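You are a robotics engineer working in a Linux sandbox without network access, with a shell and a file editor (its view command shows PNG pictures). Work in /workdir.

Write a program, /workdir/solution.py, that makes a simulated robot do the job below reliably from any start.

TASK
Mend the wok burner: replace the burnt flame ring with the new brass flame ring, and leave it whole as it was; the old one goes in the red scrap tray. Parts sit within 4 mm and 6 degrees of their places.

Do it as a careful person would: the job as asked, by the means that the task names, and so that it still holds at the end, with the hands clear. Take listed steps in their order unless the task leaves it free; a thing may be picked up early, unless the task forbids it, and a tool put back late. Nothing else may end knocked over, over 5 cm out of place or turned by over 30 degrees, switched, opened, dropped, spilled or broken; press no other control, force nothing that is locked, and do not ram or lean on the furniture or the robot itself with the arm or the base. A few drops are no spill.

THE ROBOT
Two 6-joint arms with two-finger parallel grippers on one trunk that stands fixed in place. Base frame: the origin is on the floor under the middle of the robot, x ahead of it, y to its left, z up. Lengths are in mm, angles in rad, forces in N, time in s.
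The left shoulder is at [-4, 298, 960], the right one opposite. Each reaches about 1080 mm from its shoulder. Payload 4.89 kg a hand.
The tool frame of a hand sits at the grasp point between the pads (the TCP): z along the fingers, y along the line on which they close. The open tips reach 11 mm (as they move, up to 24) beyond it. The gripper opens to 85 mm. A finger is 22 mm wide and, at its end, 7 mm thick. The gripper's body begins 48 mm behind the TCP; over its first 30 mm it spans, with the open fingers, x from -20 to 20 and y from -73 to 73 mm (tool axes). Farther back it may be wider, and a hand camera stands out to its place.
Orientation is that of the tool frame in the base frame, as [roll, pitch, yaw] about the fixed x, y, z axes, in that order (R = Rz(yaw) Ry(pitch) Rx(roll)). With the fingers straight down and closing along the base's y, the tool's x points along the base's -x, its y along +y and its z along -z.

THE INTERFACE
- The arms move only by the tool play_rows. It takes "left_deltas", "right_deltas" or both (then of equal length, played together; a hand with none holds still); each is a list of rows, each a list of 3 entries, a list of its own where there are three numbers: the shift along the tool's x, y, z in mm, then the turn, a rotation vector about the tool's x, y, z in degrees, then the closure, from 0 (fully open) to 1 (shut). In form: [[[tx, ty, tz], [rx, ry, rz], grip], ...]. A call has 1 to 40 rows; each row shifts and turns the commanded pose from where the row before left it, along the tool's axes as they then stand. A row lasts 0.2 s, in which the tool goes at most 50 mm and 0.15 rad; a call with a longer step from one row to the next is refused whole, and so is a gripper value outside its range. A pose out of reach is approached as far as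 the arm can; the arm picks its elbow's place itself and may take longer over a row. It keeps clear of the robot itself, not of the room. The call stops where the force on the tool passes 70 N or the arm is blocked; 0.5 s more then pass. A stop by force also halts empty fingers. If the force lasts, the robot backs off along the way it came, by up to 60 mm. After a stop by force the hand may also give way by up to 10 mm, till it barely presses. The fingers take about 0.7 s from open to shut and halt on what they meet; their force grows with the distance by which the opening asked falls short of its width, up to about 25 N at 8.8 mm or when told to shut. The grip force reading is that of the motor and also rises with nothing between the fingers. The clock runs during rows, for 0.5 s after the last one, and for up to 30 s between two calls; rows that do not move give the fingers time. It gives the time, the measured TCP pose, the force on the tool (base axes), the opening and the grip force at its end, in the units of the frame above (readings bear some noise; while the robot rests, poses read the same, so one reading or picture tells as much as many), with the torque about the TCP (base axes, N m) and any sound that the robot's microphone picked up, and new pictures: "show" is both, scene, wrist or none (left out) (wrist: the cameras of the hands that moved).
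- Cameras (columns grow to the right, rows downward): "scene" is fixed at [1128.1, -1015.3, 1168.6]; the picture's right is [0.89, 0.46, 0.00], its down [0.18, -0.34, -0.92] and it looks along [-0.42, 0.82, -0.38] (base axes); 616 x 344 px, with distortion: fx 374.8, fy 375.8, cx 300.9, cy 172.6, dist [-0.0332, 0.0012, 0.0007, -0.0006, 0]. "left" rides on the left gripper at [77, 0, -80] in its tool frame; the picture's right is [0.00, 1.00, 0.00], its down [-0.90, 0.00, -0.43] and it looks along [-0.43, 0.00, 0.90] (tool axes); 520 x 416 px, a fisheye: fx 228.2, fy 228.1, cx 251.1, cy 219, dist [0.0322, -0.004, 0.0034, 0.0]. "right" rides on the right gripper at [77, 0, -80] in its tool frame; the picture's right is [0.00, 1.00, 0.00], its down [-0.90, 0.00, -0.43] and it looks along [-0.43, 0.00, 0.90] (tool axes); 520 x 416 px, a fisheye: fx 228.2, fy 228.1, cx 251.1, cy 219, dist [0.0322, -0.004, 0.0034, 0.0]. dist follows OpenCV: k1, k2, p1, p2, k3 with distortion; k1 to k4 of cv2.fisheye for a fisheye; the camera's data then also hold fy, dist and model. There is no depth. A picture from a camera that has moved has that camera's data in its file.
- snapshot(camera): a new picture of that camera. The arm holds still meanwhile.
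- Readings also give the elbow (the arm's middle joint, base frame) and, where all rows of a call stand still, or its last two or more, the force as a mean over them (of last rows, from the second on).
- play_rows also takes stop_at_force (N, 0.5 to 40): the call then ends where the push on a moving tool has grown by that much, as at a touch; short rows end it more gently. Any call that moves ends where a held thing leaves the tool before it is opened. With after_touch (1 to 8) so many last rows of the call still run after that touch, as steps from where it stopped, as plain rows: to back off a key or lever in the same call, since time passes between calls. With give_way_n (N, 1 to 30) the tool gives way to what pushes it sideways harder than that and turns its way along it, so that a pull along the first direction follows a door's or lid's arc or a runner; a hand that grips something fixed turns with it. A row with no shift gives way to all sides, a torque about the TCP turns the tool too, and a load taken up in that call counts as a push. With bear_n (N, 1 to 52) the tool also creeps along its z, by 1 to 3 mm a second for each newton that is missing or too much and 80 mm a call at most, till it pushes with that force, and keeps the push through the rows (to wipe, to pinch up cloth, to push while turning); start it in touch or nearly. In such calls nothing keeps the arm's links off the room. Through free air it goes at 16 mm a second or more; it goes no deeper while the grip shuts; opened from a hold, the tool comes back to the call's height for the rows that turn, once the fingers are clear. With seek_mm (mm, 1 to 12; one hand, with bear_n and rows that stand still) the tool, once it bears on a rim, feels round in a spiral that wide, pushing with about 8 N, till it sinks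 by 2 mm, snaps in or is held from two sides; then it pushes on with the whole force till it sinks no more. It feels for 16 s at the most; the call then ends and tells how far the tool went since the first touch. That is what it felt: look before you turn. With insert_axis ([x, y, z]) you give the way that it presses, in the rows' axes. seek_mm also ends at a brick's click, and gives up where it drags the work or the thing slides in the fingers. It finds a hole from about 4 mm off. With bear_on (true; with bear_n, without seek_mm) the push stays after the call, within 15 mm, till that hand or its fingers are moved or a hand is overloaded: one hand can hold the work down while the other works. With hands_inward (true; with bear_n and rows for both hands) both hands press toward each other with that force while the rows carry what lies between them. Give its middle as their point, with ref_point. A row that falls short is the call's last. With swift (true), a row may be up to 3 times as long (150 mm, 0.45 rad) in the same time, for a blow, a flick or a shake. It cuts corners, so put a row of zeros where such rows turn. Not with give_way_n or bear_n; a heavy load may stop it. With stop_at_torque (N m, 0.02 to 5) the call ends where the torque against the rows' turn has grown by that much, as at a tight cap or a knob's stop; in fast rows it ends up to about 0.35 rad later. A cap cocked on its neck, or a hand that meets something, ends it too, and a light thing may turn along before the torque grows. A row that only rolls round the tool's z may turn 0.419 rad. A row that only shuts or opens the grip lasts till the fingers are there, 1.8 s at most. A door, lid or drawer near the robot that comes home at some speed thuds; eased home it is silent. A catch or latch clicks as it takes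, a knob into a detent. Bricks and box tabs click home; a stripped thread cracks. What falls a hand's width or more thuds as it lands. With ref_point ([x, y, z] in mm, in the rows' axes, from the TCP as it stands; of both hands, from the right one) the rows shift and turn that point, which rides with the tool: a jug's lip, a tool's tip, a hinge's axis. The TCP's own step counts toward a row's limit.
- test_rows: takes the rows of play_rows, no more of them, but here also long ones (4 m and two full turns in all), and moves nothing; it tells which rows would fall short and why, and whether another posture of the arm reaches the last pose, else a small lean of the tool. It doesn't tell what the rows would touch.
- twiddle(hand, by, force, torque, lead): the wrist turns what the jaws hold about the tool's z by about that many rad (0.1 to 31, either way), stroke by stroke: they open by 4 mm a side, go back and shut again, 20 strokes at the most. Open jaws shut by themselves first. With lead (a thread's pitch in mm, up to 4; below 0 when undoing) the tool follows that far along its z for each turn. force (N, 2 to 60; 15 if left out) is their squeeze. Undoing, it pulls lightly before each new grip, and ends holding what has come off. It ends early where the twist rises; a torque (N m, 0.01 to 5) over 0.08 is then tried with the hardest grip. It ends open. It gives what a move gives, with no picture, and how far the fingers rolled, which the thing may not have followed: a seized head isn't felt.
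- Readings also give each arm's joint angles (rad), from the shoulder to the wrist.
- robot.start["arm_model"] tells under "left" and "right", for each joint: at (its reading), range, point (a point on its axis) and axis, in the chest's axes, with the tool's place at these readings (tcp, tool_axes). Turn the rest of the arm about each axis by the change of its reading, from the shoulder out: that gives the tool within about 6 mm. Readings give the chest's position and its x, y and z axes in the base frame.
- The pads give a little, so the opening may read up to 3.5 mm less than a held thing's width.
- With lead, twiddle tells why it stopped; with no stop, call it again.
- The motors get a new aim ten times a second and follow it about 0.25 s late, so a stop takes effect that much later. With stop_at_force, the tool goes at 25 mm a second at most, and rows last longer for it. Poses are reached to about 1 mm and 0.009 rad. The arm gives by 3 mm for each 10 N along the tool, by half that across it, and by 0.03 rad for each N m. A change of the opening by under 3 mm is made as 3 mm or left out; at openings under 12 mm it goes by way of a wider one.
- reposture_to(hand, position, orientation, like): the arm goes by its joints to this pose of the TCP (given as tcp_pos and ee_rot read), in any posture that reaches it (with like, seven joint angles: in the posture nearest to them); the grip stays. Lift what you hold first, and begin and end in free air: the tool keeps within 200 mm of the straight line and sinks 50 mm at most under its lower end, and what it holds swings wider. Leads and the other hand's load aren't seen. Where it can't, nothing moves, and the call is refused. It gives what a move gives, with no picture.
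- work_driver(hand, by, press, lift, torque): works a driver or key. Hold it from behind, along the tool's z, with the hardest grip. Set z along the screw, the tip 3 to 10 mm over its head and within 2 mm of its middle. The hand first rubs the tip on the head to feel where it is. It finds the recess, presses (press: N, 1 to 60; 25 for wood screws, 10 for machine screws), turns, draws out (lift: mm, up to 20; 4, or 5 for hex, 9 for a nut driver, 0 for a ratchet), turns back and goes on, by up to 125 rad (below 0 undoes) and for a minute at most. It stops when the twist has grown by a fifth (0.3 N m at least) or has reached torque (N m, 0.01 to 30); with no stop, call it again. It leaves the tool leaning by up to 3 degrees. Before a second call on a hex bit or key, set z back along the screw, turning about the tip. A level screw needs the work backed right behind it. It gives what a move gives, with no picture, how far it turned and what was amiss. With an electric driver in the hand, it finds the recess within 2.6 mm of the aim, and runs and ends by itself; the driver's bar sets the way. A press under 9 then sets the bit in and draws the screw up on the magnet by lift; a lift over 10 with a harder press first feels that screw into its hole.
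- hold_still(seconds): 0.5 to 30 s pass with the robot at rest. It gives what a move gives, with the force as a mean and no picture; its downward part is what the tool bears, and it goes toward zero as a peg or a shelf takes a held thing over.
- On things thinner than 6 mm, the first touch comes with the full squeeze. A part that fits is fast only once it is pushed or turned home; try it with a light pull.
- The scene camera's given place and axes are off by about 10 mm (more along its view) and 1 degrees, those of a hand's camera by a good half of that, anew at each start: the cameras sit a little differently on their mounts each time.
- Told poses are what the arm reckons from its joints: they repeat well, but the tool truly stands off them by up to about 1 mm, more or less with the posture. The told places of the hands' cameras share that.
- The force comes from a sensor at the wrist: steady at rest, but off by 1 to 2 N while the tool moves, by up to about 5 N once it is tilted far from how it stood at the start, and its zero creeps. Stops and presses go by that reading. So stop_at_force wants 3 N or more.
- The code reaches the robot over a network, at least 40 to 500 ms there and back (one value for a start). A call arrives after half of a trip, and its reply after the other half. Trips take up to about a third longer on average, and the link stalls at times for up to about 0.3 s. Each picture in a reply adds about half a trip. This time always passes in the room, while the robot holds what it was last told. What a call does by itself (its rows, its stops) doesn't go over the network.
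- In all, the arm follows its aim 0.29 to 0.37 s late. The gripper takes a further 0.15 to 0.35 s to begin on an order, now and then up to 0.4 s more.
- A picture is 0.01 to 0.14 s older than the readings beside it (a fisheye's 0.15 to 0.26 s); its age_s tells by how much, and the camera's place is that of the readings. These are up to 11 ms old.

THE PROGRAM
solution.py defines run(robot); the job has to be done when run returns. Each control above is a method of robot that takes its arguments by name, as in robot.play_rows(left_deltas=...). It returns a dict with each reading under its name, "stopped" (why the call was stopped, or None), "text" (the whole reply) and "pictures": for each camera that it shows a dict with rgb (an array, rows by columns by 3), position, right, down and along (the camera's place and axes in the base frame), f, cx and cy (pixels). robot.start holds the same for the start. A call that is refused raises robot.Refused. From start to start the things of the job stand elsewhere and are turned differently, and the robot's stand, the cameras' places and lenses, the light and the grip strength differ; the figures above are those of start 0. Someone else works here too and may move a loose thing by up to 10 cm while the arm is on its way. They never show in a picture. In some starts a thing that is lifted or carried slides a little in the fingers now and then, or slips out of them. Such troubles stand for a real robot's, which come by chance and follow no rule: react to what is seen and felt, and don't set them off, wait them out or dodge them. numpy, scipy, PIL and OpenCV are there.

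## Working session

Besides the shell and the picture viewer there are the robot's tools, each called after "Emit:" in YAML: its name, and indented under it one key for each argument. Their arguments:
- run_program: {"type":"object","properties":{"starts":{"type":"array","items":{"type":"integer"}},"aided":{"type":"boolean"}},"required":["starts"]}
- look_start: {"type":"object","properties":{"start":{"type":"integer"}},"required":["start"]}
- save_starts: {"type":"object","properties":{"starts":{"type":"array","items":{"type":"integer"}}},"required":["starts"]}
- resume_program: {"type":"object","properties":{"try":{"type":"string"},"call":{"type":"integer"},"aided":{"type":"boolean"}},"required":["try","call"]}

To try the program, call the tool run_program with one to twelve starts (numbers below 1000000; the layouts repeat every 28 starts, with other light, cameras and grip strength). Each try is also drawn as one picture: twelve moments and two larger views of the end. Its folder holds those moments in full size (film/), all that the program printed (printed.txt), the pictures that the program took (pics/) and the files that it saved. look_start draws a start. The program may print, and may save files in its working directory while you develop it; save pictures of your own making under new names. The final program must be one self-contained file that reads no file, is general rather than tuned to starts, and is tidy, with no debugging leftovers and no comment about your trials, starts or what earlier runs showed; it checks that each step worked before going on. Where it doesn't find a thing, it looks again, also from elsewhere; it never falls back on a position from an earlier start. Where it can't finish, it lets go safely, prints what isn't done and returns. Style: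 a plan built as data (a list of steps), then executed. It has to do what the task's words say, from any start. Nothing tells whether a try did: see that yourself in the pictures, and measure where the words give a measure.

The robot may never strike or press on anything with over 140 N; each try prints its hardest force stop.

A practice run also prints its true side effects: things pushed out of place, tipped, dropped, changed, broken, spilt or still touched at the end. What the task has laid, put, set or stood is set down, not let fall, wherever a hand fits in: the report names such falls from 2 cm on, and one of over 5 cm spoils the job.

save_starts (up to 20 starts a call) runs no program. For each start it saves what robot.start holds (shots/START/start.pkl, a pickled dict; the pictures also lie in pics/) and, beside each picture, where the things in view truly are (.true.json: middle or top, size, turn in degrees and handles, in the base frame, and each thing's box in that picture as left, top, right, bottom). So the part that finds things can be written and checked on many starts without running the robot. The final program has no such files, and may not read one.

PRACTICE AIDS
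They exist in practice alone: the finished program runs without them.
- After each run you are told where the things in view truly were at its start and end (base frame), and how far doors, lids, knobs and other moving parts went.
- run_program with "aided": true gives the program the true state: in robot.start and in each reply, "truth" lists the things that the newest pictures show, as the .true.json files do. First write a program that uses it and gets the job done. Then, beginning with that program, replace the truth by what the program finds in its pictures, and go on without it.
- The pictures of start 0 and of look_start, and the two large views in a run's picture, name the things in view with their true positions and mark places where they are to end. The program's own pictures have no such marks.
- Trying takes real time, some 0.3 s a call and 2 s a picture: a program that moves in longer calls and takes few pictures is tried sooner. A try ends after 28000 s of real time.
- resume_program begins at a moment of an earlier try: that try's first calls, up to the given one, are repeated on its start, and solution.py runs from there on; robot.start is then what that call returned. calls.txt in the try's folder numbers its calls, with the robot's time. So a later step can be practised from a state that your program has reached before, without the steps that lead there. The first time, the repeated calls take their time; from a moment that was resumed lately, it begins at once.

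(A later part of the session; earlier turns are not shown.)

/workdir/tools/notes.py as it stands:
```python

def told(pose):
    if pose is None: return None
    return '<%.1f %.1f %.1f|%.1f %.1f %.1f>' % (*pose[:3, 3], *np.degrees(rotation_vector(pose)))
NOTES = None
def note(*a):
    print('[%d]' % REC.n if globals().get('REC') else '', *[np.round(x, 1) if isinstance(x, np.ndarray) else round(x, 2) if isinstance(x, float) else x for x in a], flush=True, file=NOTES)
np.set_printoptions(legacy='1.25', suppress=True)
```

Emit:
run_program:
  starts: [0,3,8,9,13,14,16,20]
  aided: true

```text
start 0: the program ran to its end; ended at 615 s after 196 calls; force stops 0; side effects: none; picture: runs/023_start0/film.png
truly, at the start (base frame, mm): wok burner frame middle [836.0, -240.0, 782.0], turned -60.0 degrees; wind shield middle [844.0, -236.0, 821.0], turned -60.0 degrees; brass flame ring middle [568.0, -92.0, 751.0], turned 34.0 degrees; burner cap middle [844.0, -236.0, 826.0], turned -60.0 degrees; pan support middle [917.0, -194.0, 840.0], turned 30.0 degrees; pan support middle [771.0, -193.0, 840.0], turned 150.0 degrees; pan support middle [843.0, -321.0, 840.0], turned -90.0 degrees; burnt flame ring middle [844.0, -236.0, 811.0], turned -60.0 degrees; red scrap tray top [1030.0, -440.0, 744.0], turned -41.0 degrees; slotted block middle [700.0, 7.0, 753.0], turned -45.0 degrees
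truly, at the end (base frame, mm): wok burner frame middle [836.0, -240.0, 782.0], turned -60.0 degrees; wind shield middle [844.0, -236.0, 821.0], turned -60.0 degrees; brass flame ring middle [568.0, -92.0, 751.0], turned 34.0 degrees; burner cap middle [844.0, -236.0, 826.0], turned -60.0 degrees; pan support middle [807.0, -162.0, 746.0], turned 81.0 degrees; pan support middle [771.0, -193.0, 840.0], turned 150.0 degrees; pan support middle [843.0, -321.0, 840.0], turned -90.0 degrees; burnt flame ring middle [844.0, -236.0, 811.0], turned -60.0 degrees; red scrap tray top [1030.0, -440.0, 744.0], turned -41.0 degrees; red scrap tray middle [1030.0, -440.0, 751.0], turned -41.0 degrees
Stopped: the pan support 1 is not to be found. Not done: put the pan support 1 in the slotted block; put the pan support 2 in the slotted block; put the pan support 3 in the slotted block; put the burner cap aside; put the wind shield aside; put the burnt flame ring in the scrap tray; put the brass flame ring on the burner; put the wind shield back on the burner; put the burner cap back on the burner; put the pan support 3 back in its socket; put the pan support 2 back in its socket; put the pan support 1 back in its socket; see the burnt flame ring in the scrap tray; see the burner cap back on the burner; see the pan support 3 back in its socket; see the pan support 2 back in its socket; see the pan support 1 back in its socket.
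real 827 cpu 229 calls 196

start 3: the program ran to its end; ended at 358 s after 140 calls; force stops 0; side effects: none; picture: runs/023_start3/film.png
truly, at the start (base frame, mm): wok burner frame middle [801.0, 242.0, 782.0], turned 13.0 degrees; wind shield middle [799.0, 251.0, 821.0], turned 13.0 degrees; brass flame ring middle [506.0, 175.0, 751.0], turned -119.0 degrees; burner cap middle [799.0, 251.0, 826.0], turned 13.0 degrees; pan support middle [781.0, 333.0, 840.0], turned 103.0 degrees; pan support middle [737.0, 194.0, 840.0], turned -137.0 degrees; pan support middle [880.0, 226.0, 840.0], turned -17.0 degrees; burnt flame ring middle [799.0, 251.0, 811.0], turned 13.0 degrees; red scrap tray top [1100.0, 292.0, 744.0], turned -10.0 degrees; slotted block middle [540.0, 350.0, 753.0], turned 0.0 degrees
truly, at the end (base frame, mm): wok burner frame middle [801.0, 242.0, 782.0], turned 13.0 degrees; wind shield middle [799.0, 251.0, 821.0], turned 13.0 degrees; brass flame ring middle [506.0, 175.0, 751.0], turned -119.0 degrees; burner cap middle [799.0, 251.0, 826.0], turned 13.0 degrees; pan support middle [542.0, 366.0, 782.0], turned -90.0 degrees; pan support middle [344.0, 493.0, 746.0], turned 155.0 degrees; pan support middle [880.0, 226.0, 840.0], turned -17.0 degrees; burnt flame ring middle [799.0, 251.0, 811.0], turned 13.0 degrees; red scrap tray top [1100.0, 292.0, 744.0], turned -10.0 degrees; slotted block middle [541.0, 347.0, 753.0], turned -1.0 degrees
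Stopped: the fingers cannot get at the pan support 2. Not done: put the pan support 2 in the slotted block; put the pan support 3 in the slotted block; put the burner cap aside; put the wind shield aside; put the burnt flame ring in the scrap tray; put the brass flame ring on the burner; put the wind shield back on the burner; put the burner cap back on the burner; put the pan support 3 back in its socket; put the pan support 2 back in its socket; put the pan support 1 back in its socket; see the burnt flame ring in the scrap tray; see the burner cap back on the burner; see the pan support 3 back in its socket; see the pan support 2 back in its socket; see the pan support 1 back in its socket.
real 461 cpu 61 calls 140

start 8: the program ran to its end; ended at 1126 s after 507 calls; force stops 0; side effects: none; picture: runs/023_start8/film.png
truly, at the start (base frame, mm): wok burner frame middle [763.0, -334.0, 782.0], turned -40.0 degrees; wind shield middle [769.0, -327.0, 821.0], turned -40.0 degrees; brass flame ring middle [497.0, -233.0, 751.0], turned -127.0 degrees; burner cap middle [769.0, -327.0, 826.0], turned -40.0 degrees; pan support middle [824.0, -263.0, 840.0], turned 50.0 degrees; pan support middle [686.0, -312.0, 840.0], turned 170.0 degrees; pan support middle [797.0, -407.0, 840.0], turned -70.0 degrees; burnt flame ring middle [769.0, -327.0, 811.0], turned -40.0 degrees; red scrap tray top [939.0, -514.0, 744.0], turned -55.0 degrees; slotted block middle [629.0, -134.0, 753.0], turned -45.0 degrees
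truly, at the end (base frame, mm): wok burner frame middle [763.0, -334.0, 782.0], turned -40.0 degrees; wind shield middle [769.0, -328.0, 821.0], turned -34.0 degrees; brass flame ring middle [769.0, -327.0, 811.0], turned -123.0 degrees; burner cap middle [769.0, -327.0, 826.0], turned -33.0 degrees; pan support middle [824.0, -263.0, 840.0], turned 50.0 degrees; pan support middle [686.0, -312.0, 840.0], turned 170.0 degrees; pan support middle [797.0, -408.0, 840.0], turned -70.0 degrees; burnt flame ring middle [938.0, -514.0, 755.0], turned -40.0 degrees; red scrap tray top [939.0, -514.0, 744.0], turned -55.0 degrees; leaflet middle [1108.0, -220.0, 873.0], turned -46.0 degrees; red scrap tray middle [939.0, -514.0, 751.0], turned -55.0 degrees; slotted block middle [630.0, -134.0, 753.0], turned -45.0 degrees
real 1356 cpu 141 calls 507

start 9: the program ran to its end; ended at 850 s after 256 calls; force stops 0; side effects: none; picture: runs/023_start9/film.png
truly, at the start (base frame, mm): wok burner frame middle [788.0, -339.0, 782.0], turned -48.0 degrees; wind shield middle [794.0, -333.0, 821.0], turned -48.0 degrees; brass flame ring middle [521.0, -254.0, 751.0], turned -133.0 degrees; burner cap middle [794.0, -333.0, 826.0], turned -48.0 degrees; pan support middle [857.0, -276.0, 840.0], turned 42.0 degrees; pan support middle [714.0, -307.0, 840.0], turned 162.0 degrees; pan support middle [812.0, -416.0, 840.0], turned -78.0 degrees; burnt flame ring middle [794.0, -333.0, 811.0], turned -48.0 degrees; red scrap tray top [889.0, -600.0, 744.0], turned -80.0 degrees; slotted block middle [629.0, -134.0, 753.0], turned -45.0 degrees
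truly, at the end (base frame, mm): wok burner frame middle [788.0, -339.0, 782.0], turned -48.0 degrees; wind shield middle [796.0, -340.0, 830.0], turned -48.0 degrees; brass flame ring middle [521.0, -254.0, 751.0], turned -133.0 degrees; burner cap middle [794.0, -333.0, 826.0], turned -48.0 degrees; pan support middle [614.0, -146.0, 782.0], turned 45.0 degrees; pan support middle [660.0, -192.0, 782.0], turned 45.0 degrees; pan support middle [793.0, -383.0, 845.0], turned -88.0 degrees; burnt flame ring middle [794.0, -333.0, 811.0], turned -48.0 degrees; red scrap tray top [889.0, -600.0, 744.0], turned -80.0 degrees; slotted block middle [628.0, -132.0, 753.0], turned -45.0 degrees
Stopped: the pan support 3 is not to be found. Not done: put the pan support 3 in the slotted block; put the burner cap aside; put the wind shield aside; put the burnt flame ring in the scrap tray; put the brass flame ring on the burner; put the wind shield back on the burner; put the burner cap back on the burner; put the pan support 3 back in its socket; put the pan support 2 back in its socket; put the pan support 1 back in its socket; see the burnt flame ring in the scrap tray; see the burner cap back on the burner; see the pan support 3 back in its socket; see the pan support 2 back in its socket; see the pan support 1 back in its socket.
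real 1087 cpu 232 calls 256

start 13: the program ran to its end; ended at 832 s after 390 calls; force stops 0; side effects: none; picture: runs/023_start13/film.png
truly, at the start (base frame, mm): wok burner frame middle [775.0, -349.0, 782.0], turned -35.0 degrees; wind shield middle [780.0, -341.0, 821.0], turned -35.0 degrees; brass flame ring middle [497.0, -202.0, 751.0], turned 93.0 degrees; burner cap middle [780.0, -341.0, 826.0], turned -35.0 degrees; pan support middle [828.0, -272.0, 840.0], turned 55.0 degrees; pan support middle [696.0, -334.0, 840.0], turned 175.0 degrees; pan support middle [816.0, -418.0, 840.0], turned -65.0 degrees; burnt flame ring middle [780.0, -341.0, 811.0], turned -35.0 degrees; red scrap tray top [905.0, -618.0, 744.0], turned -58.0 degrees; slotted block middle [629.0, -134.0, 753.0], turned -45.0 degrees
truly, at the end (base frame, mm): wok burner frame middle [775.0, -349.0, 782.0], turned -35.0 degrees; wind shield middle [780.0, -341.0, 821.0], turned -36.0 degrees; brass flame ring middle [780.0, -341.0, 811.0], turned 92.0 degrees; burner cap middle [780.0, -342.0, 826.0], turned -47.0 degrees; pan support middle [829.0, -271.0, 840.0], turned 55.0 degrees; pan support middle [696.0, -334.0, 840.0], turned 175.0 degrees; pan support middle [816.0, -418.0, 840.0], turned -65.0 degrees; burnt flame ring middle [907.0, -619.0, 755.0], turned -28.0 degrees; red scrap tray top [905.0, -618.0, 744.0], turned -58.0 degrees; leaflet middle [1060.0, -145.0, 873.0], turned -47.0 degrees; slotted block middle [630.0, -135.0, 753.0], turned -45.0 degrees; red scrap tray middle [905.0, -618.0, 751.0], turned -58.0 degrees
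real 1013 cpu 76 calls 390

start 14: the program ran to its end; ended at 717 s after 263 calls; force stops 0; side effects: none; picture: runs/023_start14/film.png
truly, at the start (base frame, mm): wok burner frame middle [772.0, -349.0, 782.0], turned -37.0 degrees; wind shield middle [778.0, -342.0, 821.0], turned -37.0 degrees; brass flame ring middle [541.0, -274.0, 751.0], turned -61.0 degrees; burner cap middle [778.0, -342.0, 826.0], turned -37.0 degrees; pan support middle [829.0, -274.0, 840.0], turned 53.0 degrees; pan support middle [694.0, -331.0, 840.0], turned 173.0 degrees; pan support middle [810.0, -419.0, 840.0], turned -67.0 degrees; burnt flame ring middle [778.0, -342.0, 811.0], turned -37.0 degrees; red scrap tray top [947.0, -578.0, 744.0], turned -12.0 degrees; slotted block middle [629.0, -134.0, 753.0], turned -45.0 degrees
truly, at the end (base frame, mm): wok burner frame middle [772.0, -349.0, 782.0], turned -37.0 degrees; wind shield middle [772.0, -327.0, 830.0], turned -32.0 degrees; brass flame ring middle [541.0, -274.0, 751.0], turned -61.0 degrees; burner cap middle [778.0, -342.0, 826.0], turned -37.0 degrees; pan support middle [617.0, -149.0, 782.0], turned 45.0 degrees; pan support middle [663.0, -194.0, 782.0], turned 45.0 degrees; pan support middle [766.0, -282.0, 818.0], turned 164.0 degrees; burnt flame ring middle [778.0, -342.0, 811.0], turned -37.0 degrees; red scrap tray top [947.0, -578.0, 744.0], turned -12.0 degrees; red scrap tray middle [947.0, -578.0, 751.0], turned -12.0 degrees
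Stopped: the pan support 3 is not to be found. Not done: put the pan support 3 in the slotted block; put the burner cap aside; put the wind shield aside; put the burnt flame ring in the scrap tray; put the brass flame ring on the burner; put the wind shield back on the burner; put the burner cap back on the burner; put the pan support 3 back in its socket; put the pan support 2 back in its socket; put the pan support 1 back in its socket; see the burnt flame ring in the scrap tray; see the burner cap back on the burner; see the pan support 3 back in its socket; see the pan support 2 back in its socket; see the pan support 1 back in its socket.
real 1032 cpu 237 calls 263

start 16: the program ran to its end; ended at 1094 s after 296 calls; force stops 0; side effects: none; picture: runs/023_start16/film.png
truly, at the start (base frame, mm): wok burner frame middle [789.0, 314.0, 782.0], turned -4.0 degrees; wind shield middle [789.0, 323.0, 821.0], turned -4.0 degrees; brass flame ring middle [451.0, 230.0, 751.0], turned -146.0 degrees; burner cap middle [789.0, 323.0, 826.0], turned -4.0 degrees; pan support middle [795.0, 408.0, 840.0], turned 86.0 degrees; pan support middle [713.0, 286.0, 840.0], turned -154.0 degrees; pan support middle [859.0, 276.0, 840.0], turned -34.0 degrees; burnt flame ring middle [789.0, 323.0, 811.0], turned -4.0 degrees; red scrap tray top [1041.0, 272.0, 744.0], turned -11.0 degrees; slotted block middle [490.0, 400.0, 753.0], turned 0.0 degrees; leaflet middle [874.0, 641.0, 873.0], turned -18.0 degrees
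truly, at the end (base frame, mm): wok burner frame middle [788.0, 314.0, 782.0], turned -4.0 degrees; wind shield middle [789.0, 323.0, 821.0], turned -4.0 degrees; brass flame ring middle [451.0, 230.0, 751.0], turned -146.0 degrees; burner cap middle [789.0, 323.0, 826.0], turned -4.0 degrees; pan support middle [507.0, 582.0, 763.0], turned 79.0 degrees; pan support middle [713.0, 286.0, 840.0], turned -154.0 degrees; pan support middle [859.0, 276.0, 840.0], turned -34.0 degrees; burnt flame ring middle [789.0, 323.0, 811.0], turned -4.0 degrees; red scrap tray top [1041.0, 272.0, 744.0], turned -11.0 degrees; slotted block middle [490.0, 400.0, 753.0], turned 0.0 degrees; leaflet middle [874.0, 641.0, 873.0], turned -18.0 degrees
Stopped: the pan support 1 does not get to its place. Not done: put the pan support 1 in the slotted block; put the pan support 2 in the slotted block; put the pan support 3 in the slotted block; put the burner cap aside; put the wind shield aside; put the burnt flame ring in the scrap tray; put the brass flame ring on the burner; put the wind shield back on the burner; put the burner cap back on the burner; put the pan support 3 back in its socket; put the pan support 2 back in its socket; put the pan support 1 back in its socket; see the burnt flame ring in the scrap tray; see the burner cap back on the burner; see the pan support 3 back in its socket; see the pan support 2 back in its socket; see the pan support 1 back in its socket.
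real 1547 cpu 414 calls 296

start 20: the program ran to its end; ended at 2650 s after 1380 calls; force stops 0; side effects: none; picture: runs/023_start20/film.png
truly, at the start (base frame, mm): wok burner frame middle [764.0, -348.0, 782.0], turned -37.0 degrees; wind shield middle [769.0, -341.0, 821.0], turned -37.0 degrees; brass flame ring middle [492.0, -201.0, 751.0], turned -146.0 degrees; burner cap middle [769.0, -341.0, 826.0], turned -37.0 degrees; pan support middle [820.0, -274.0, 840.0], turned 53.0 degrees; pan support middle [686.0, -331.0, 840.0], turned 173.0 degrees; pan support middle [802.0, -419.0, 840.0], turned -67.0 degrees; burnt flame ring middle [769.0, -341.0, 811.0], turned -37.0 degrees; red scrap tray top [911.0, -548.0, 744.0], turned -43.0 degrees; slotted block middle [629.0, -134.0, 753.0], turned -45.0 degrees
truly, at the end (base frame, mm): wok burner frame middle [764.0, -348.0, 782.0], turned -37.0 degrees; wind shield middle [769.0, -341.0, 821.0], turned -37.0 degrees; brass flame ring middle [492.0, -201.0, 751.0], turned -146.0 degrees; burner cap middle [769.0, -341.0, 826.0], turned -37.0 degrees; pan support middle [681.0, 143.0, 775.0], turned 71.0 degrees; pan support middle [686.0, -331.0, 840.0], turned 173.0 degrees; pan support middle [802.0, -419.0, 840.0], turned -67.0 degrees; burnt flame ring middle [769.0, -341.0, 811.0], turned -37.0 degrees; red scrap tray top [911.0, -548.0, 744.0], turned -43.0 degrees; slotted block middle [639.0, -122.0, 753.0], turned -48.0 degrees; leaflet middle [970.0, -100.0, 873.0], turned -47.0 degrees
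Stopped: the pan support 1 does not get to its place. Not done: put the pan support 1 in the slotted block; put the pan support 2 in the slotted block; put the pan support 3 in the slotted block; put the burner cap aside; put the wind shield aside; put the burnt flame ring in the scrap tray; put the brass flame ring on the burner; put the wind shield back on the burner; put the burner cap back on the burner; put the pan support 3 back in its socket; put the pan support 2 back in its socket; put the pan support 1 back in its socket; see the burnt flame ring in the scrap tray; see the burner cap back on the burner; see the pan support 3 back in its socket; see the pan support 2 back in its socket; see the pan support 1 back in its socket.
real 3298 cpu 264 calls 1380
```

```bash
cd /workdir && ls && wc -l src/*.py && cat build.sh && cat tools/sum.sh
```

```text
build.sh
pics
runs
shots
solution.py
src
start0
tmp
tools
  100 src/a_head.py
  265 src/b_shapes.py
  350 src/c_vision.py
  126 src/d_arm.py
  143 src/e_grasps.py
  277 src/f_cell.py
  452 src/g_job.py
 1713 total
#!/bin/bash
cd /workdir
if [ "$1" = final ]; then cat src/*.py | grep -v '# dev$' > solution.py
else cat src/*.py tools/notes.py $1 tools/rec.py > solution.py; fi
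python -c "import ast;ast.parse(open('solution.py').read())" && wc -l solution.py
#!/bin/bash
for d in /workdir/runs/$1*; do echo "## $(basename $d) steps $(grep -c '==' $d/notes.txt) taps $(grep -c 'lower' $d/notes.txt)"; grep -E "INJECT|LOST|MISHAP|NOT SEATED|STOP|FAIL" $d/notes.txt | cut -c1-${2:-260}; awk '/search/ && n {print} /==/{n=1}' $d/notes.txt | cut -c1-150; done
```

```bash
cd /workdir && cat src/a_head.py src/b_shapes.py
```

```text
"""Mend the wok burner: swap the burnt flame ring for the brass one.

The parts are found by fitting their known shapes to the edges in the hand cameras' pictures.
The job is a list of steps, each of which brings one part to one place and is checked by sight.
Poses are 4x4 matrices; lengths are in mm and angles in rad.
"""
from contextlib import suppress
from copy import copy
from dataclasses import dataclass, field, replace
from functools import cached_property, lru_cache, partial
from itertools import chain, islice, product

import cv2
import numpy as np
from scipy.spatial import cKDTree
from scipy.spatial.transform import Rotation

TABLE = 740.0
UP = np.array([0.0, 0.0, 1.0])
RANDOM = np.random.default_rng(0)


class Failure(Exception):
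    """A step cannot be done."""


class Mishap(Exception):
    """Something went otherwise than planned; the step can be tried again."""


# ---------------------------------------------------------------- poses

def shift(x=0.0, y=0.0, z=0.0):
    pose = np.eye(4)
    pose[:3, 3] = x, y, z
    return pose


def turn(x=0.0, y=0.0, z=0.0):
    """The pose that turns by this rotation vector."""
    pose = np.eye(4)
    pose[:3, :3] = cv2.Rodrigues(np.array([x, y, z], float))[0]
    return pose


def placed(position, axes):
    pose = np.eye(4)
    pose[:3, :3], pose[:3, 3] = axes, position
    return pose


def inverse(pose):
    return placed(-pose[:3, 3] @ pose[:3, :3], pose[:3, :3].T)


def carry(pose, points):
    return np.asarray(points, float) @ pose[:3, :3].T + pose[:3, 3]


def raised(pose, height):
    return shift(z=height) @ pose


def rotation_vector(pose):
    return Rotation.from_matrix(pose[:3, :3]).as_rotvec()


def bearing(vector):
    return np.arctan2(vector[1], vector[0])


def wrapped(angle):
    return (angle + np.pi) % (2 * np.pi) - np.pi


def unit(vector):
    return vector / (np.linalg.norm(vector) + 1e-12)


def angle_between(a, b):
    return np.arccos(np.clip(a @ b, -1, 1))


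def tilt(pose):
    return angle_between(pose[:3, 2], UP)


def is_level(pose):
    """Whether the pose's z axis points about straight up or down."""
    return abs(pose[2, 2]) > 0.99


def circle(count):
    return np.linspace(0, 2 * np.pi, count, endpoint=False)


def fingers_down(heading=0.0, pitch=0.0):
    """Tool axes with the camera behind the heading and the fingers swung toward it by pitch."""
    return turn(z=heading) @ turn(y=np.pi - pitch)


# ---------------------------------------------------------------- shapes

def rectangle(a0, a1, b0, b1):
    return [(a0, b0), (a1, b0), (a1, b1), (a0, b1)]


def spaced(a, b, step, inset=0.0):
    """Points about a step apart on the line from a to b, keeping off its ends by inset."""
    a, b = np.asarray(a, float), np.asarray(b, float)
    length = np.linalg.norm(b - a)
    inset = min(inset, length / 3)
    count = max(2, int(round((length - 2 * inset) / step)) + 1)
    return a + np.linspace(inset, length - inset, count)[:, None] * (b - a) / length


def outline_distance(outline, a, b):
    """Signed distance of points (a, b) from a polygon, negative inside."""
    nearest, inside = np.inf, False
    for (a0, b0), (a1, b1) in zip(outline, np.roll(outline, -1, 0)):
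        da, db = a1 - a0, b1 - b0
        along = np.clip(((a - a0) * da + (b - b0) * db) / (da * da + db * db), 0, 1)
        nearest = np.minimum(nearest, np.hypot(a - a0 - along * da, b - b0 - along * db))
        if db:
            inside = inside ^ (((b0 > b) != (b1 > b)) & (a < a0 + (b - b0) * da / db))
    return np.where(inside, -nearest, nearest)


class Solid:
    """An outline in the x-z plane, swept round z or, given half a width, spread along y."""

    CELL, PAD = 0.5, 40.0

    def __init__(self, outline, half=None, at=np.eye(4), plain=()):
        """plain lists the outline's corners that show no edge."""
        self.outline, self.half, self.at, self.plain = np.array(outline, float), half, at, plain
        self.raster = None

    def distance(self, points):
        if self.raster is None:
            outline = self.outline.copy()
            if self.half is None:
                outline[outline[:, 0] == 0, 0] = -self.PAD
            self.low, high = outline.min(0) - self.PAD, outline.max(0) + self.PAD
            a, b = (np.arange(*span, self.CELL) for span in zip(self.low, high))
            self.raster = np.float32(outline_distance(outline, a[:, None], b[None, :]))
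        x, y, z = np.moveaxis(carry(inverse(self.at), points), -1, 0)
        a = np.hypot(x, y) if self.half is None else x
        i, j = (np.clip((value - low) / self.CELL + 0.5, 0, size - 1).astype(int)
                for value, low, size in zip((a, z), self.low, self.raster.shape))
        flat = self.raster[i, j]
        return flat if self.half is None else np.maximum(flat, abs(y) - self.half)

    def edges(self):
        """Rows of a point on an edge and the edge's direction there."""
        corners = [corner for k, corner in enumerate(self.outline) if k not in self.plain]
        if self.half is None:
            rows = [(r * np.cos(a), r * np.sin(a), z, -np.sin(a), np.cos(a), 0)
                    for r, z in corners if r for a in circle(int(24 + 0.6 * r))]
            rows = np.reshape(rows, (-1, 6))
        else:
            lines = [((x, -self.half, z), (x, self.half, z)) for x, z in corners]
            lines += [((a[0], y, a[1]), (b[0], y, b[1])) for y in (-self.half, self.half)
                      for a, b in zip(self.outline, np.roll(self.outline, -1, 0))]
            rows = np.vstack([line_edge(a, b) for a, b in lines])
        return np.hstack([carry(self.at, rows[:, :3]), rows[:, 3:] @ self.at[:3, :3].T])

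    def skin(self, step):
        """Points all over the surface."""
        rim = np.vstack([spaced(a, b, step)
                         for a, b in zip(self.outline, np.roll(self.outline, -1, 0))])
        if self.half is None:
            points = [(r * np.cos(a), r * np.sin(a), z) for r, z in rim
                      for a in circle(int(6.3 * r / step) + 1)]
        else:
            low, high = self.outline.min(0), self.outline.max(0)
            face = np.mgrid[low[0]:high[0]:step, low[1]:high[1]:step].reshape(2, -1).T
            face = face[outline_distance(self.outline, *face.T) < -step / 3]
            across = spaced([-self.half], [self.half], step)[:, 0]
            points = [(x, y, z) for y in across for x, z in rim]
            points += [(x, y, z) for y in across[[0, -1]] for x, z in face]
        return carry(self.at, points)


def line_edge(a, b):
    length = np.linalg.norm(np.subtract(b, a))
    points = spaced(a, b, min(length / 6, 4 + length / 40) if length > 8 else 4, inset=2 + length / 20)
    return np.hstack([points, np.tile(np.subtract(b, a) / length, (len(points), 1))])


def rim_edges(half_x, half_y, at):
    """The four edges round a level rectangle."""
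    corners = carry(at, [(x, y, 0) for x, y in rectangle(-half_x, half_x, -half_y, half_y)])
    return np.vstack([line_edge(a, b) for a, b in zip(corners, np.roll(corners, -1, 0))])


class Shape:
    """The form of a thing. It looks the same when turned by period about z; 0 means round."""

    def __init__(self, solids, period, hue=None, holes=(), marks=(), edges=None, step=7.0,
                 lies=(np.eye(4),)):
        """hue is that of its paint, if it has any; marks are edges beside those of its solids.

        lies lists the turns in which it lies steady on the table.
        """
        self.solids, self.holes, self.period, self.hue = solids, holes, period, hue
        self.skin = np.vstack([solid.skin(step) for solid in solids])
        for hole in holes:
            self.skin = self.skin[hole.distance(self.skin) > 0]
        self.low, self.high = self.skin.min(0), self.skin.max(0)
        self.middle = (self.low + self.high) / 2
        self.radius = np.hypot(*self.skin[:, :2].T).max()
        rows = np.vstack([*(edges or [solid.edges() for solid in solids]), *marks])
        rows = rows[self.distance(rows[:, :3]) > -0.6]
        self.edges, self.tangents = rows[:, :3], rows[:, 3:]
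        self.rests = list(map(self.lowered, lies))

    def lowered(self, axes):
        """The pose, turned like that, that touches the table with its middle over the origin."""
        pose = axes @ shift(*-self.middle)
        return raised(pose, TABLE - carry(pose, self.skin)[:, 2].min())

    def laid(self, pose):
        """The pose nearest to this one in which it lies steady on the table."""
        if not self.period and not is_level(pose):
            pose = pose @ turn(z=bearing(pose[2]))
        rest = max(self.rests, key=lambda rest: rest[2, :3] @ pose[2, :3])
        yaw = bearing((pose @ inverse(rest))[:, 0])
        return shift(*carry(pose, self.middle)[:2]) @ turn(z=yaw) @ rest

    def leanings(self):
        """Poses on the table with all kinds of slant, about 14 degrees apart."""
        return [self.lowered(turn(y=slant) @ turn(z=spin)) for slant in np.linspace(0, np.pi, 14)
                for spin in circle(1 + int(26 * np.sin(slant) * bool(self.period)))]

    def distance(self, points):
        """Signed distance of points from the surface, told as far as Solid.PAD."""
        near = np.all((points > self.low - Solid.PAD) & (points < self.high + Solid.PAD), axis=-1)
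        result = np.full(near.shape, Solid.PAD)
        if near.any():
            points = points[near]
            whole = np.min([solid.distance(points) for solid in self.solids], axis=0)
            result[near] = np.max([whole, *(-hole.distance(points) for hole in self.holes)], axis=0)
        return np.minimum(result, Solid.PAD)

    def alike(self, pose, other, distance, angle):
        """Whether two poses of this shape differ by less than that distance and angle."""
        change = inverse(other) @ pose
        yaw = wrapped(bearing(change[:3, 0]) * 2 * np.pi / self.period) if self.period else 0
        return (np.linalg.norm(carry(change, self.middle) - self.middle) < distance
                and angle_between(change[:3, 2], UP) < angle
                and abs(yaw) * self.period / (2 * np.pi) < angle)


SOCKETS = [turn(z=a) @ shift(104, 0, 85) for a in circle(3)]
SLOTS = [shift(0, y, 27) for y in (0, -65, 65)]
RING_SEAT, SHIELD_SEAT, CAP_SEAT = shift(z=60), shift(z=66.2), shift(z=82)
TRAY_FLOOR = 4.0
OVER = turn(x=np.pi)

FRAME = Shape(
    [Solid(rectangle(96.8, 111, 47.2, 62)),
     Solid([(0, 50.7), (56, 50.7), (56, 60), (19.5, 60), (19.5, 67), (0, 67)], plain=(3, 4)),
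     Solid(rectangle(-146, -124, 14, 38), 11),
     *(Solid(outline, half, turn(z=a)) for a in circle(3) for outline, half in [
         (rectangle(86, 122, 46, 85), 14),
         (rectangle(50, 90, 42, 50.7), 7),
         ([(113, 0), (127.3, 0), (118, 46), (97.5, 46)], 8.2)])],
    period=2 * np.pi, hue=3.55, marks=[rim_edges(11, 7, socket) for socket in SOCKETS],
    holes=[Solid(rectangle(-11, 11, -22, 10), 7, socket) for socket in SOCKETS])
SUPPORT = Shape(
    [Solid([(-14, 0), (-10, 0), (-9.3, -18.7), (-7.5, -20), (7.5, -20), (9.3, -18.7), (10, 0),
            (14.6, 0), (16.9, 46.2), (12.7, 50.2), (-55.8, 25.9), (-55.8, 16), (-14, 16.5)], 5.9)],
    period=2 * np.pi, marks=[line_edge((-14.4, -6, 40.6), (-14.4, 6, 40.6))],
    lies=[turn(y=-0.64), turn(y=1.52), turn(x=np.pi / 2), turn(x=-np.pi / 2), turn(y=-2.8)])
RING_BODY = [Solid([(21.3, 0), (52, 0), (52, 6.3), (44, 6.3), (44, 20.3), (42, 22), (23.5, 22),
                    (21.8, 20.3)], plain=(3, 5, 6))]
BURNT_RING = Shape(RING_BODY, period=0, lies=[np.eye(4), OVER])
BRASS_RING = Shape(RING_BODY, period=0, hue=0.87, lies=[np.eye(4), OVER])
SHIELD = Shape(
    [Solid([(45, 0), (78, 0), (78, 30), (73.8, 30), (73.8, 3.4), (45, 3.4)], plain=(4,))], period=0)
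CAP = Shape(
    [Solid([(0, -9), (20, -9), (20, 0), (25.8, 0), (25.8, 13), (14, 16), (0, 17)], plain=(2, 5))],
    period=0, lies=[np.eye(4), turn(y=-np.pi / 2), OVER])
BLOCK = Shape([Solid(rectangle(-37.5, 37.5, 0, 27), 95.2)], period=np.pi, hue=0.45,
              marks=[rim_edges(10.7, 6.5, slot) for slot in SLOTS],
              holes=[Solid(rectangle(-10.7, 10.7, -22, 10), 6.5, slot) for slot in SLOTS])
TRAY = Shape(
    [Solid([(-74, 0), (74, 0), (74, 21.5), (70, 21.5), (70, 4), (-70, 4), (-70, 21.5), (-74, 21.5)], 84),
     *(Solid(rectangle(80, 84, 0, 21.5), 74, turn(z=a)) for a in (np.pi / 2, -np.pi / 2))],
    period=np.pi, hue=0.0, edges=[rim_edges(74, 84, shift(z=z)) for z in (21, 4)])
TABLE_TOP = Shape([Solid(rectangle(-600, 600, -0.1, 0), 350)], period=np.pi, step=50.0,
                  edges=[rim_edges(600, 350, np.eye(4))])
PAGE = shift(-96, 0, 0) @ turn(y=-1.086)
PANELS = [((1, -210), (1, 210)), ((141, -200), (141, 200)), ((298, -210), (298, 210)),
          *(((1, y), (298, y)) for y in (-210, 210)), ((8, 100), (271, 100)), ((8, -51), (141, -51))]
LEAFLET = Shape([Solid([(-96, 0), (96, 0), (43, 264)], 210)], period=2 * np.pi, step=12.0,
                edges=[line_edge(*carry(PAGE, [(*a, 0), (*b, 0)])) for a, b in PANELS]
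                + [Solid([(41, 0)], at=PAGE @ shift(70, -127)).edges()])


def fingertip_reach(opening):
    """How far the fingertips reach beyond the TCP."""
    return np.sqrt(57 ** 2 - (opening / 2 - 5.5) ** 2) - 32.6


@lru_cache(maxsize=None)
def hand_skin(opening, step):
    """Points on the gripper, the hand camera and the wrist, in the tool's frame."""
    pad, tip = opening / 2, fingertip_reach(opening)
    finger = [(pad, tip), (pad + 7, tip), (pad + 13, tip - 6), (pad + 13, tip - 45), (pad, tip - 45)]
    links = [(pad + 2, tip - 42), (pad + 30, tip - 44), (72, -67), (72, -92), (10, -92)]
    solids = [Solid(outline, half, turn(z=side * np.pi / 2)) for side in (-1, 1)
              for outline, half in ((finger, 11), (links, 19))]
    solids += [Solid(rectangle(-20, 20, -100, -48), 40),
               Solid([(0, -240), (45, -240), (40, -100), (0, -100)]),
               Solid(rectangle(63, 100, -113, -80), 25),
               Solid(rectangle(-60, -35, -122, -82), 20)]
    wrist = Solid([(0, -320), (70, -320), (70, -200), (0, -200)])
    return np.vstack([*(solid.skin(step) for solid in solids), wrist.skin(20.0)])


@dataclass(eq=False)
class Thing:
    """Something on the table or in the hand. Its pose is given in its parent's frame, if any."""

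    name: str
    shape: Shape
    local: np.ndarray = None
    parent: 'Thing' = None

    @property
    def pose(self):
        return self.local if self.parent is None else self.parent.pose @ self.local

    @property
    def root(self):
        return self if self.parent is None else self.parent.root

    @property
    def middle(self):
        return carry(self.pose, self.shape.middle)

    def put(self, pose, parent):
        self.parent = parent
        self.local = pose if parent is None else inverse(parent.pose) @ pose

    def rides_on(self, other):
        return self is other or (self.parent is not None and self.parent.rides_on(other))

    def distance(self, points):
        return self.shape.distance(carry(inverse(self.pose), points))

    def normal(self, point):
        steps = 1.5 * np.eye(3)
        return unit(self.distance(point + steps) - self.distance(point - steps))


def distance_to(things, points):
    """Distance of points from the nearest of the things."""
    nearest = np.full(points.shape[:-1], Solid.PAD)
    for thing in things:
        nearest = np.minimum(nearest, thing.distance(points))
    return nearest
```

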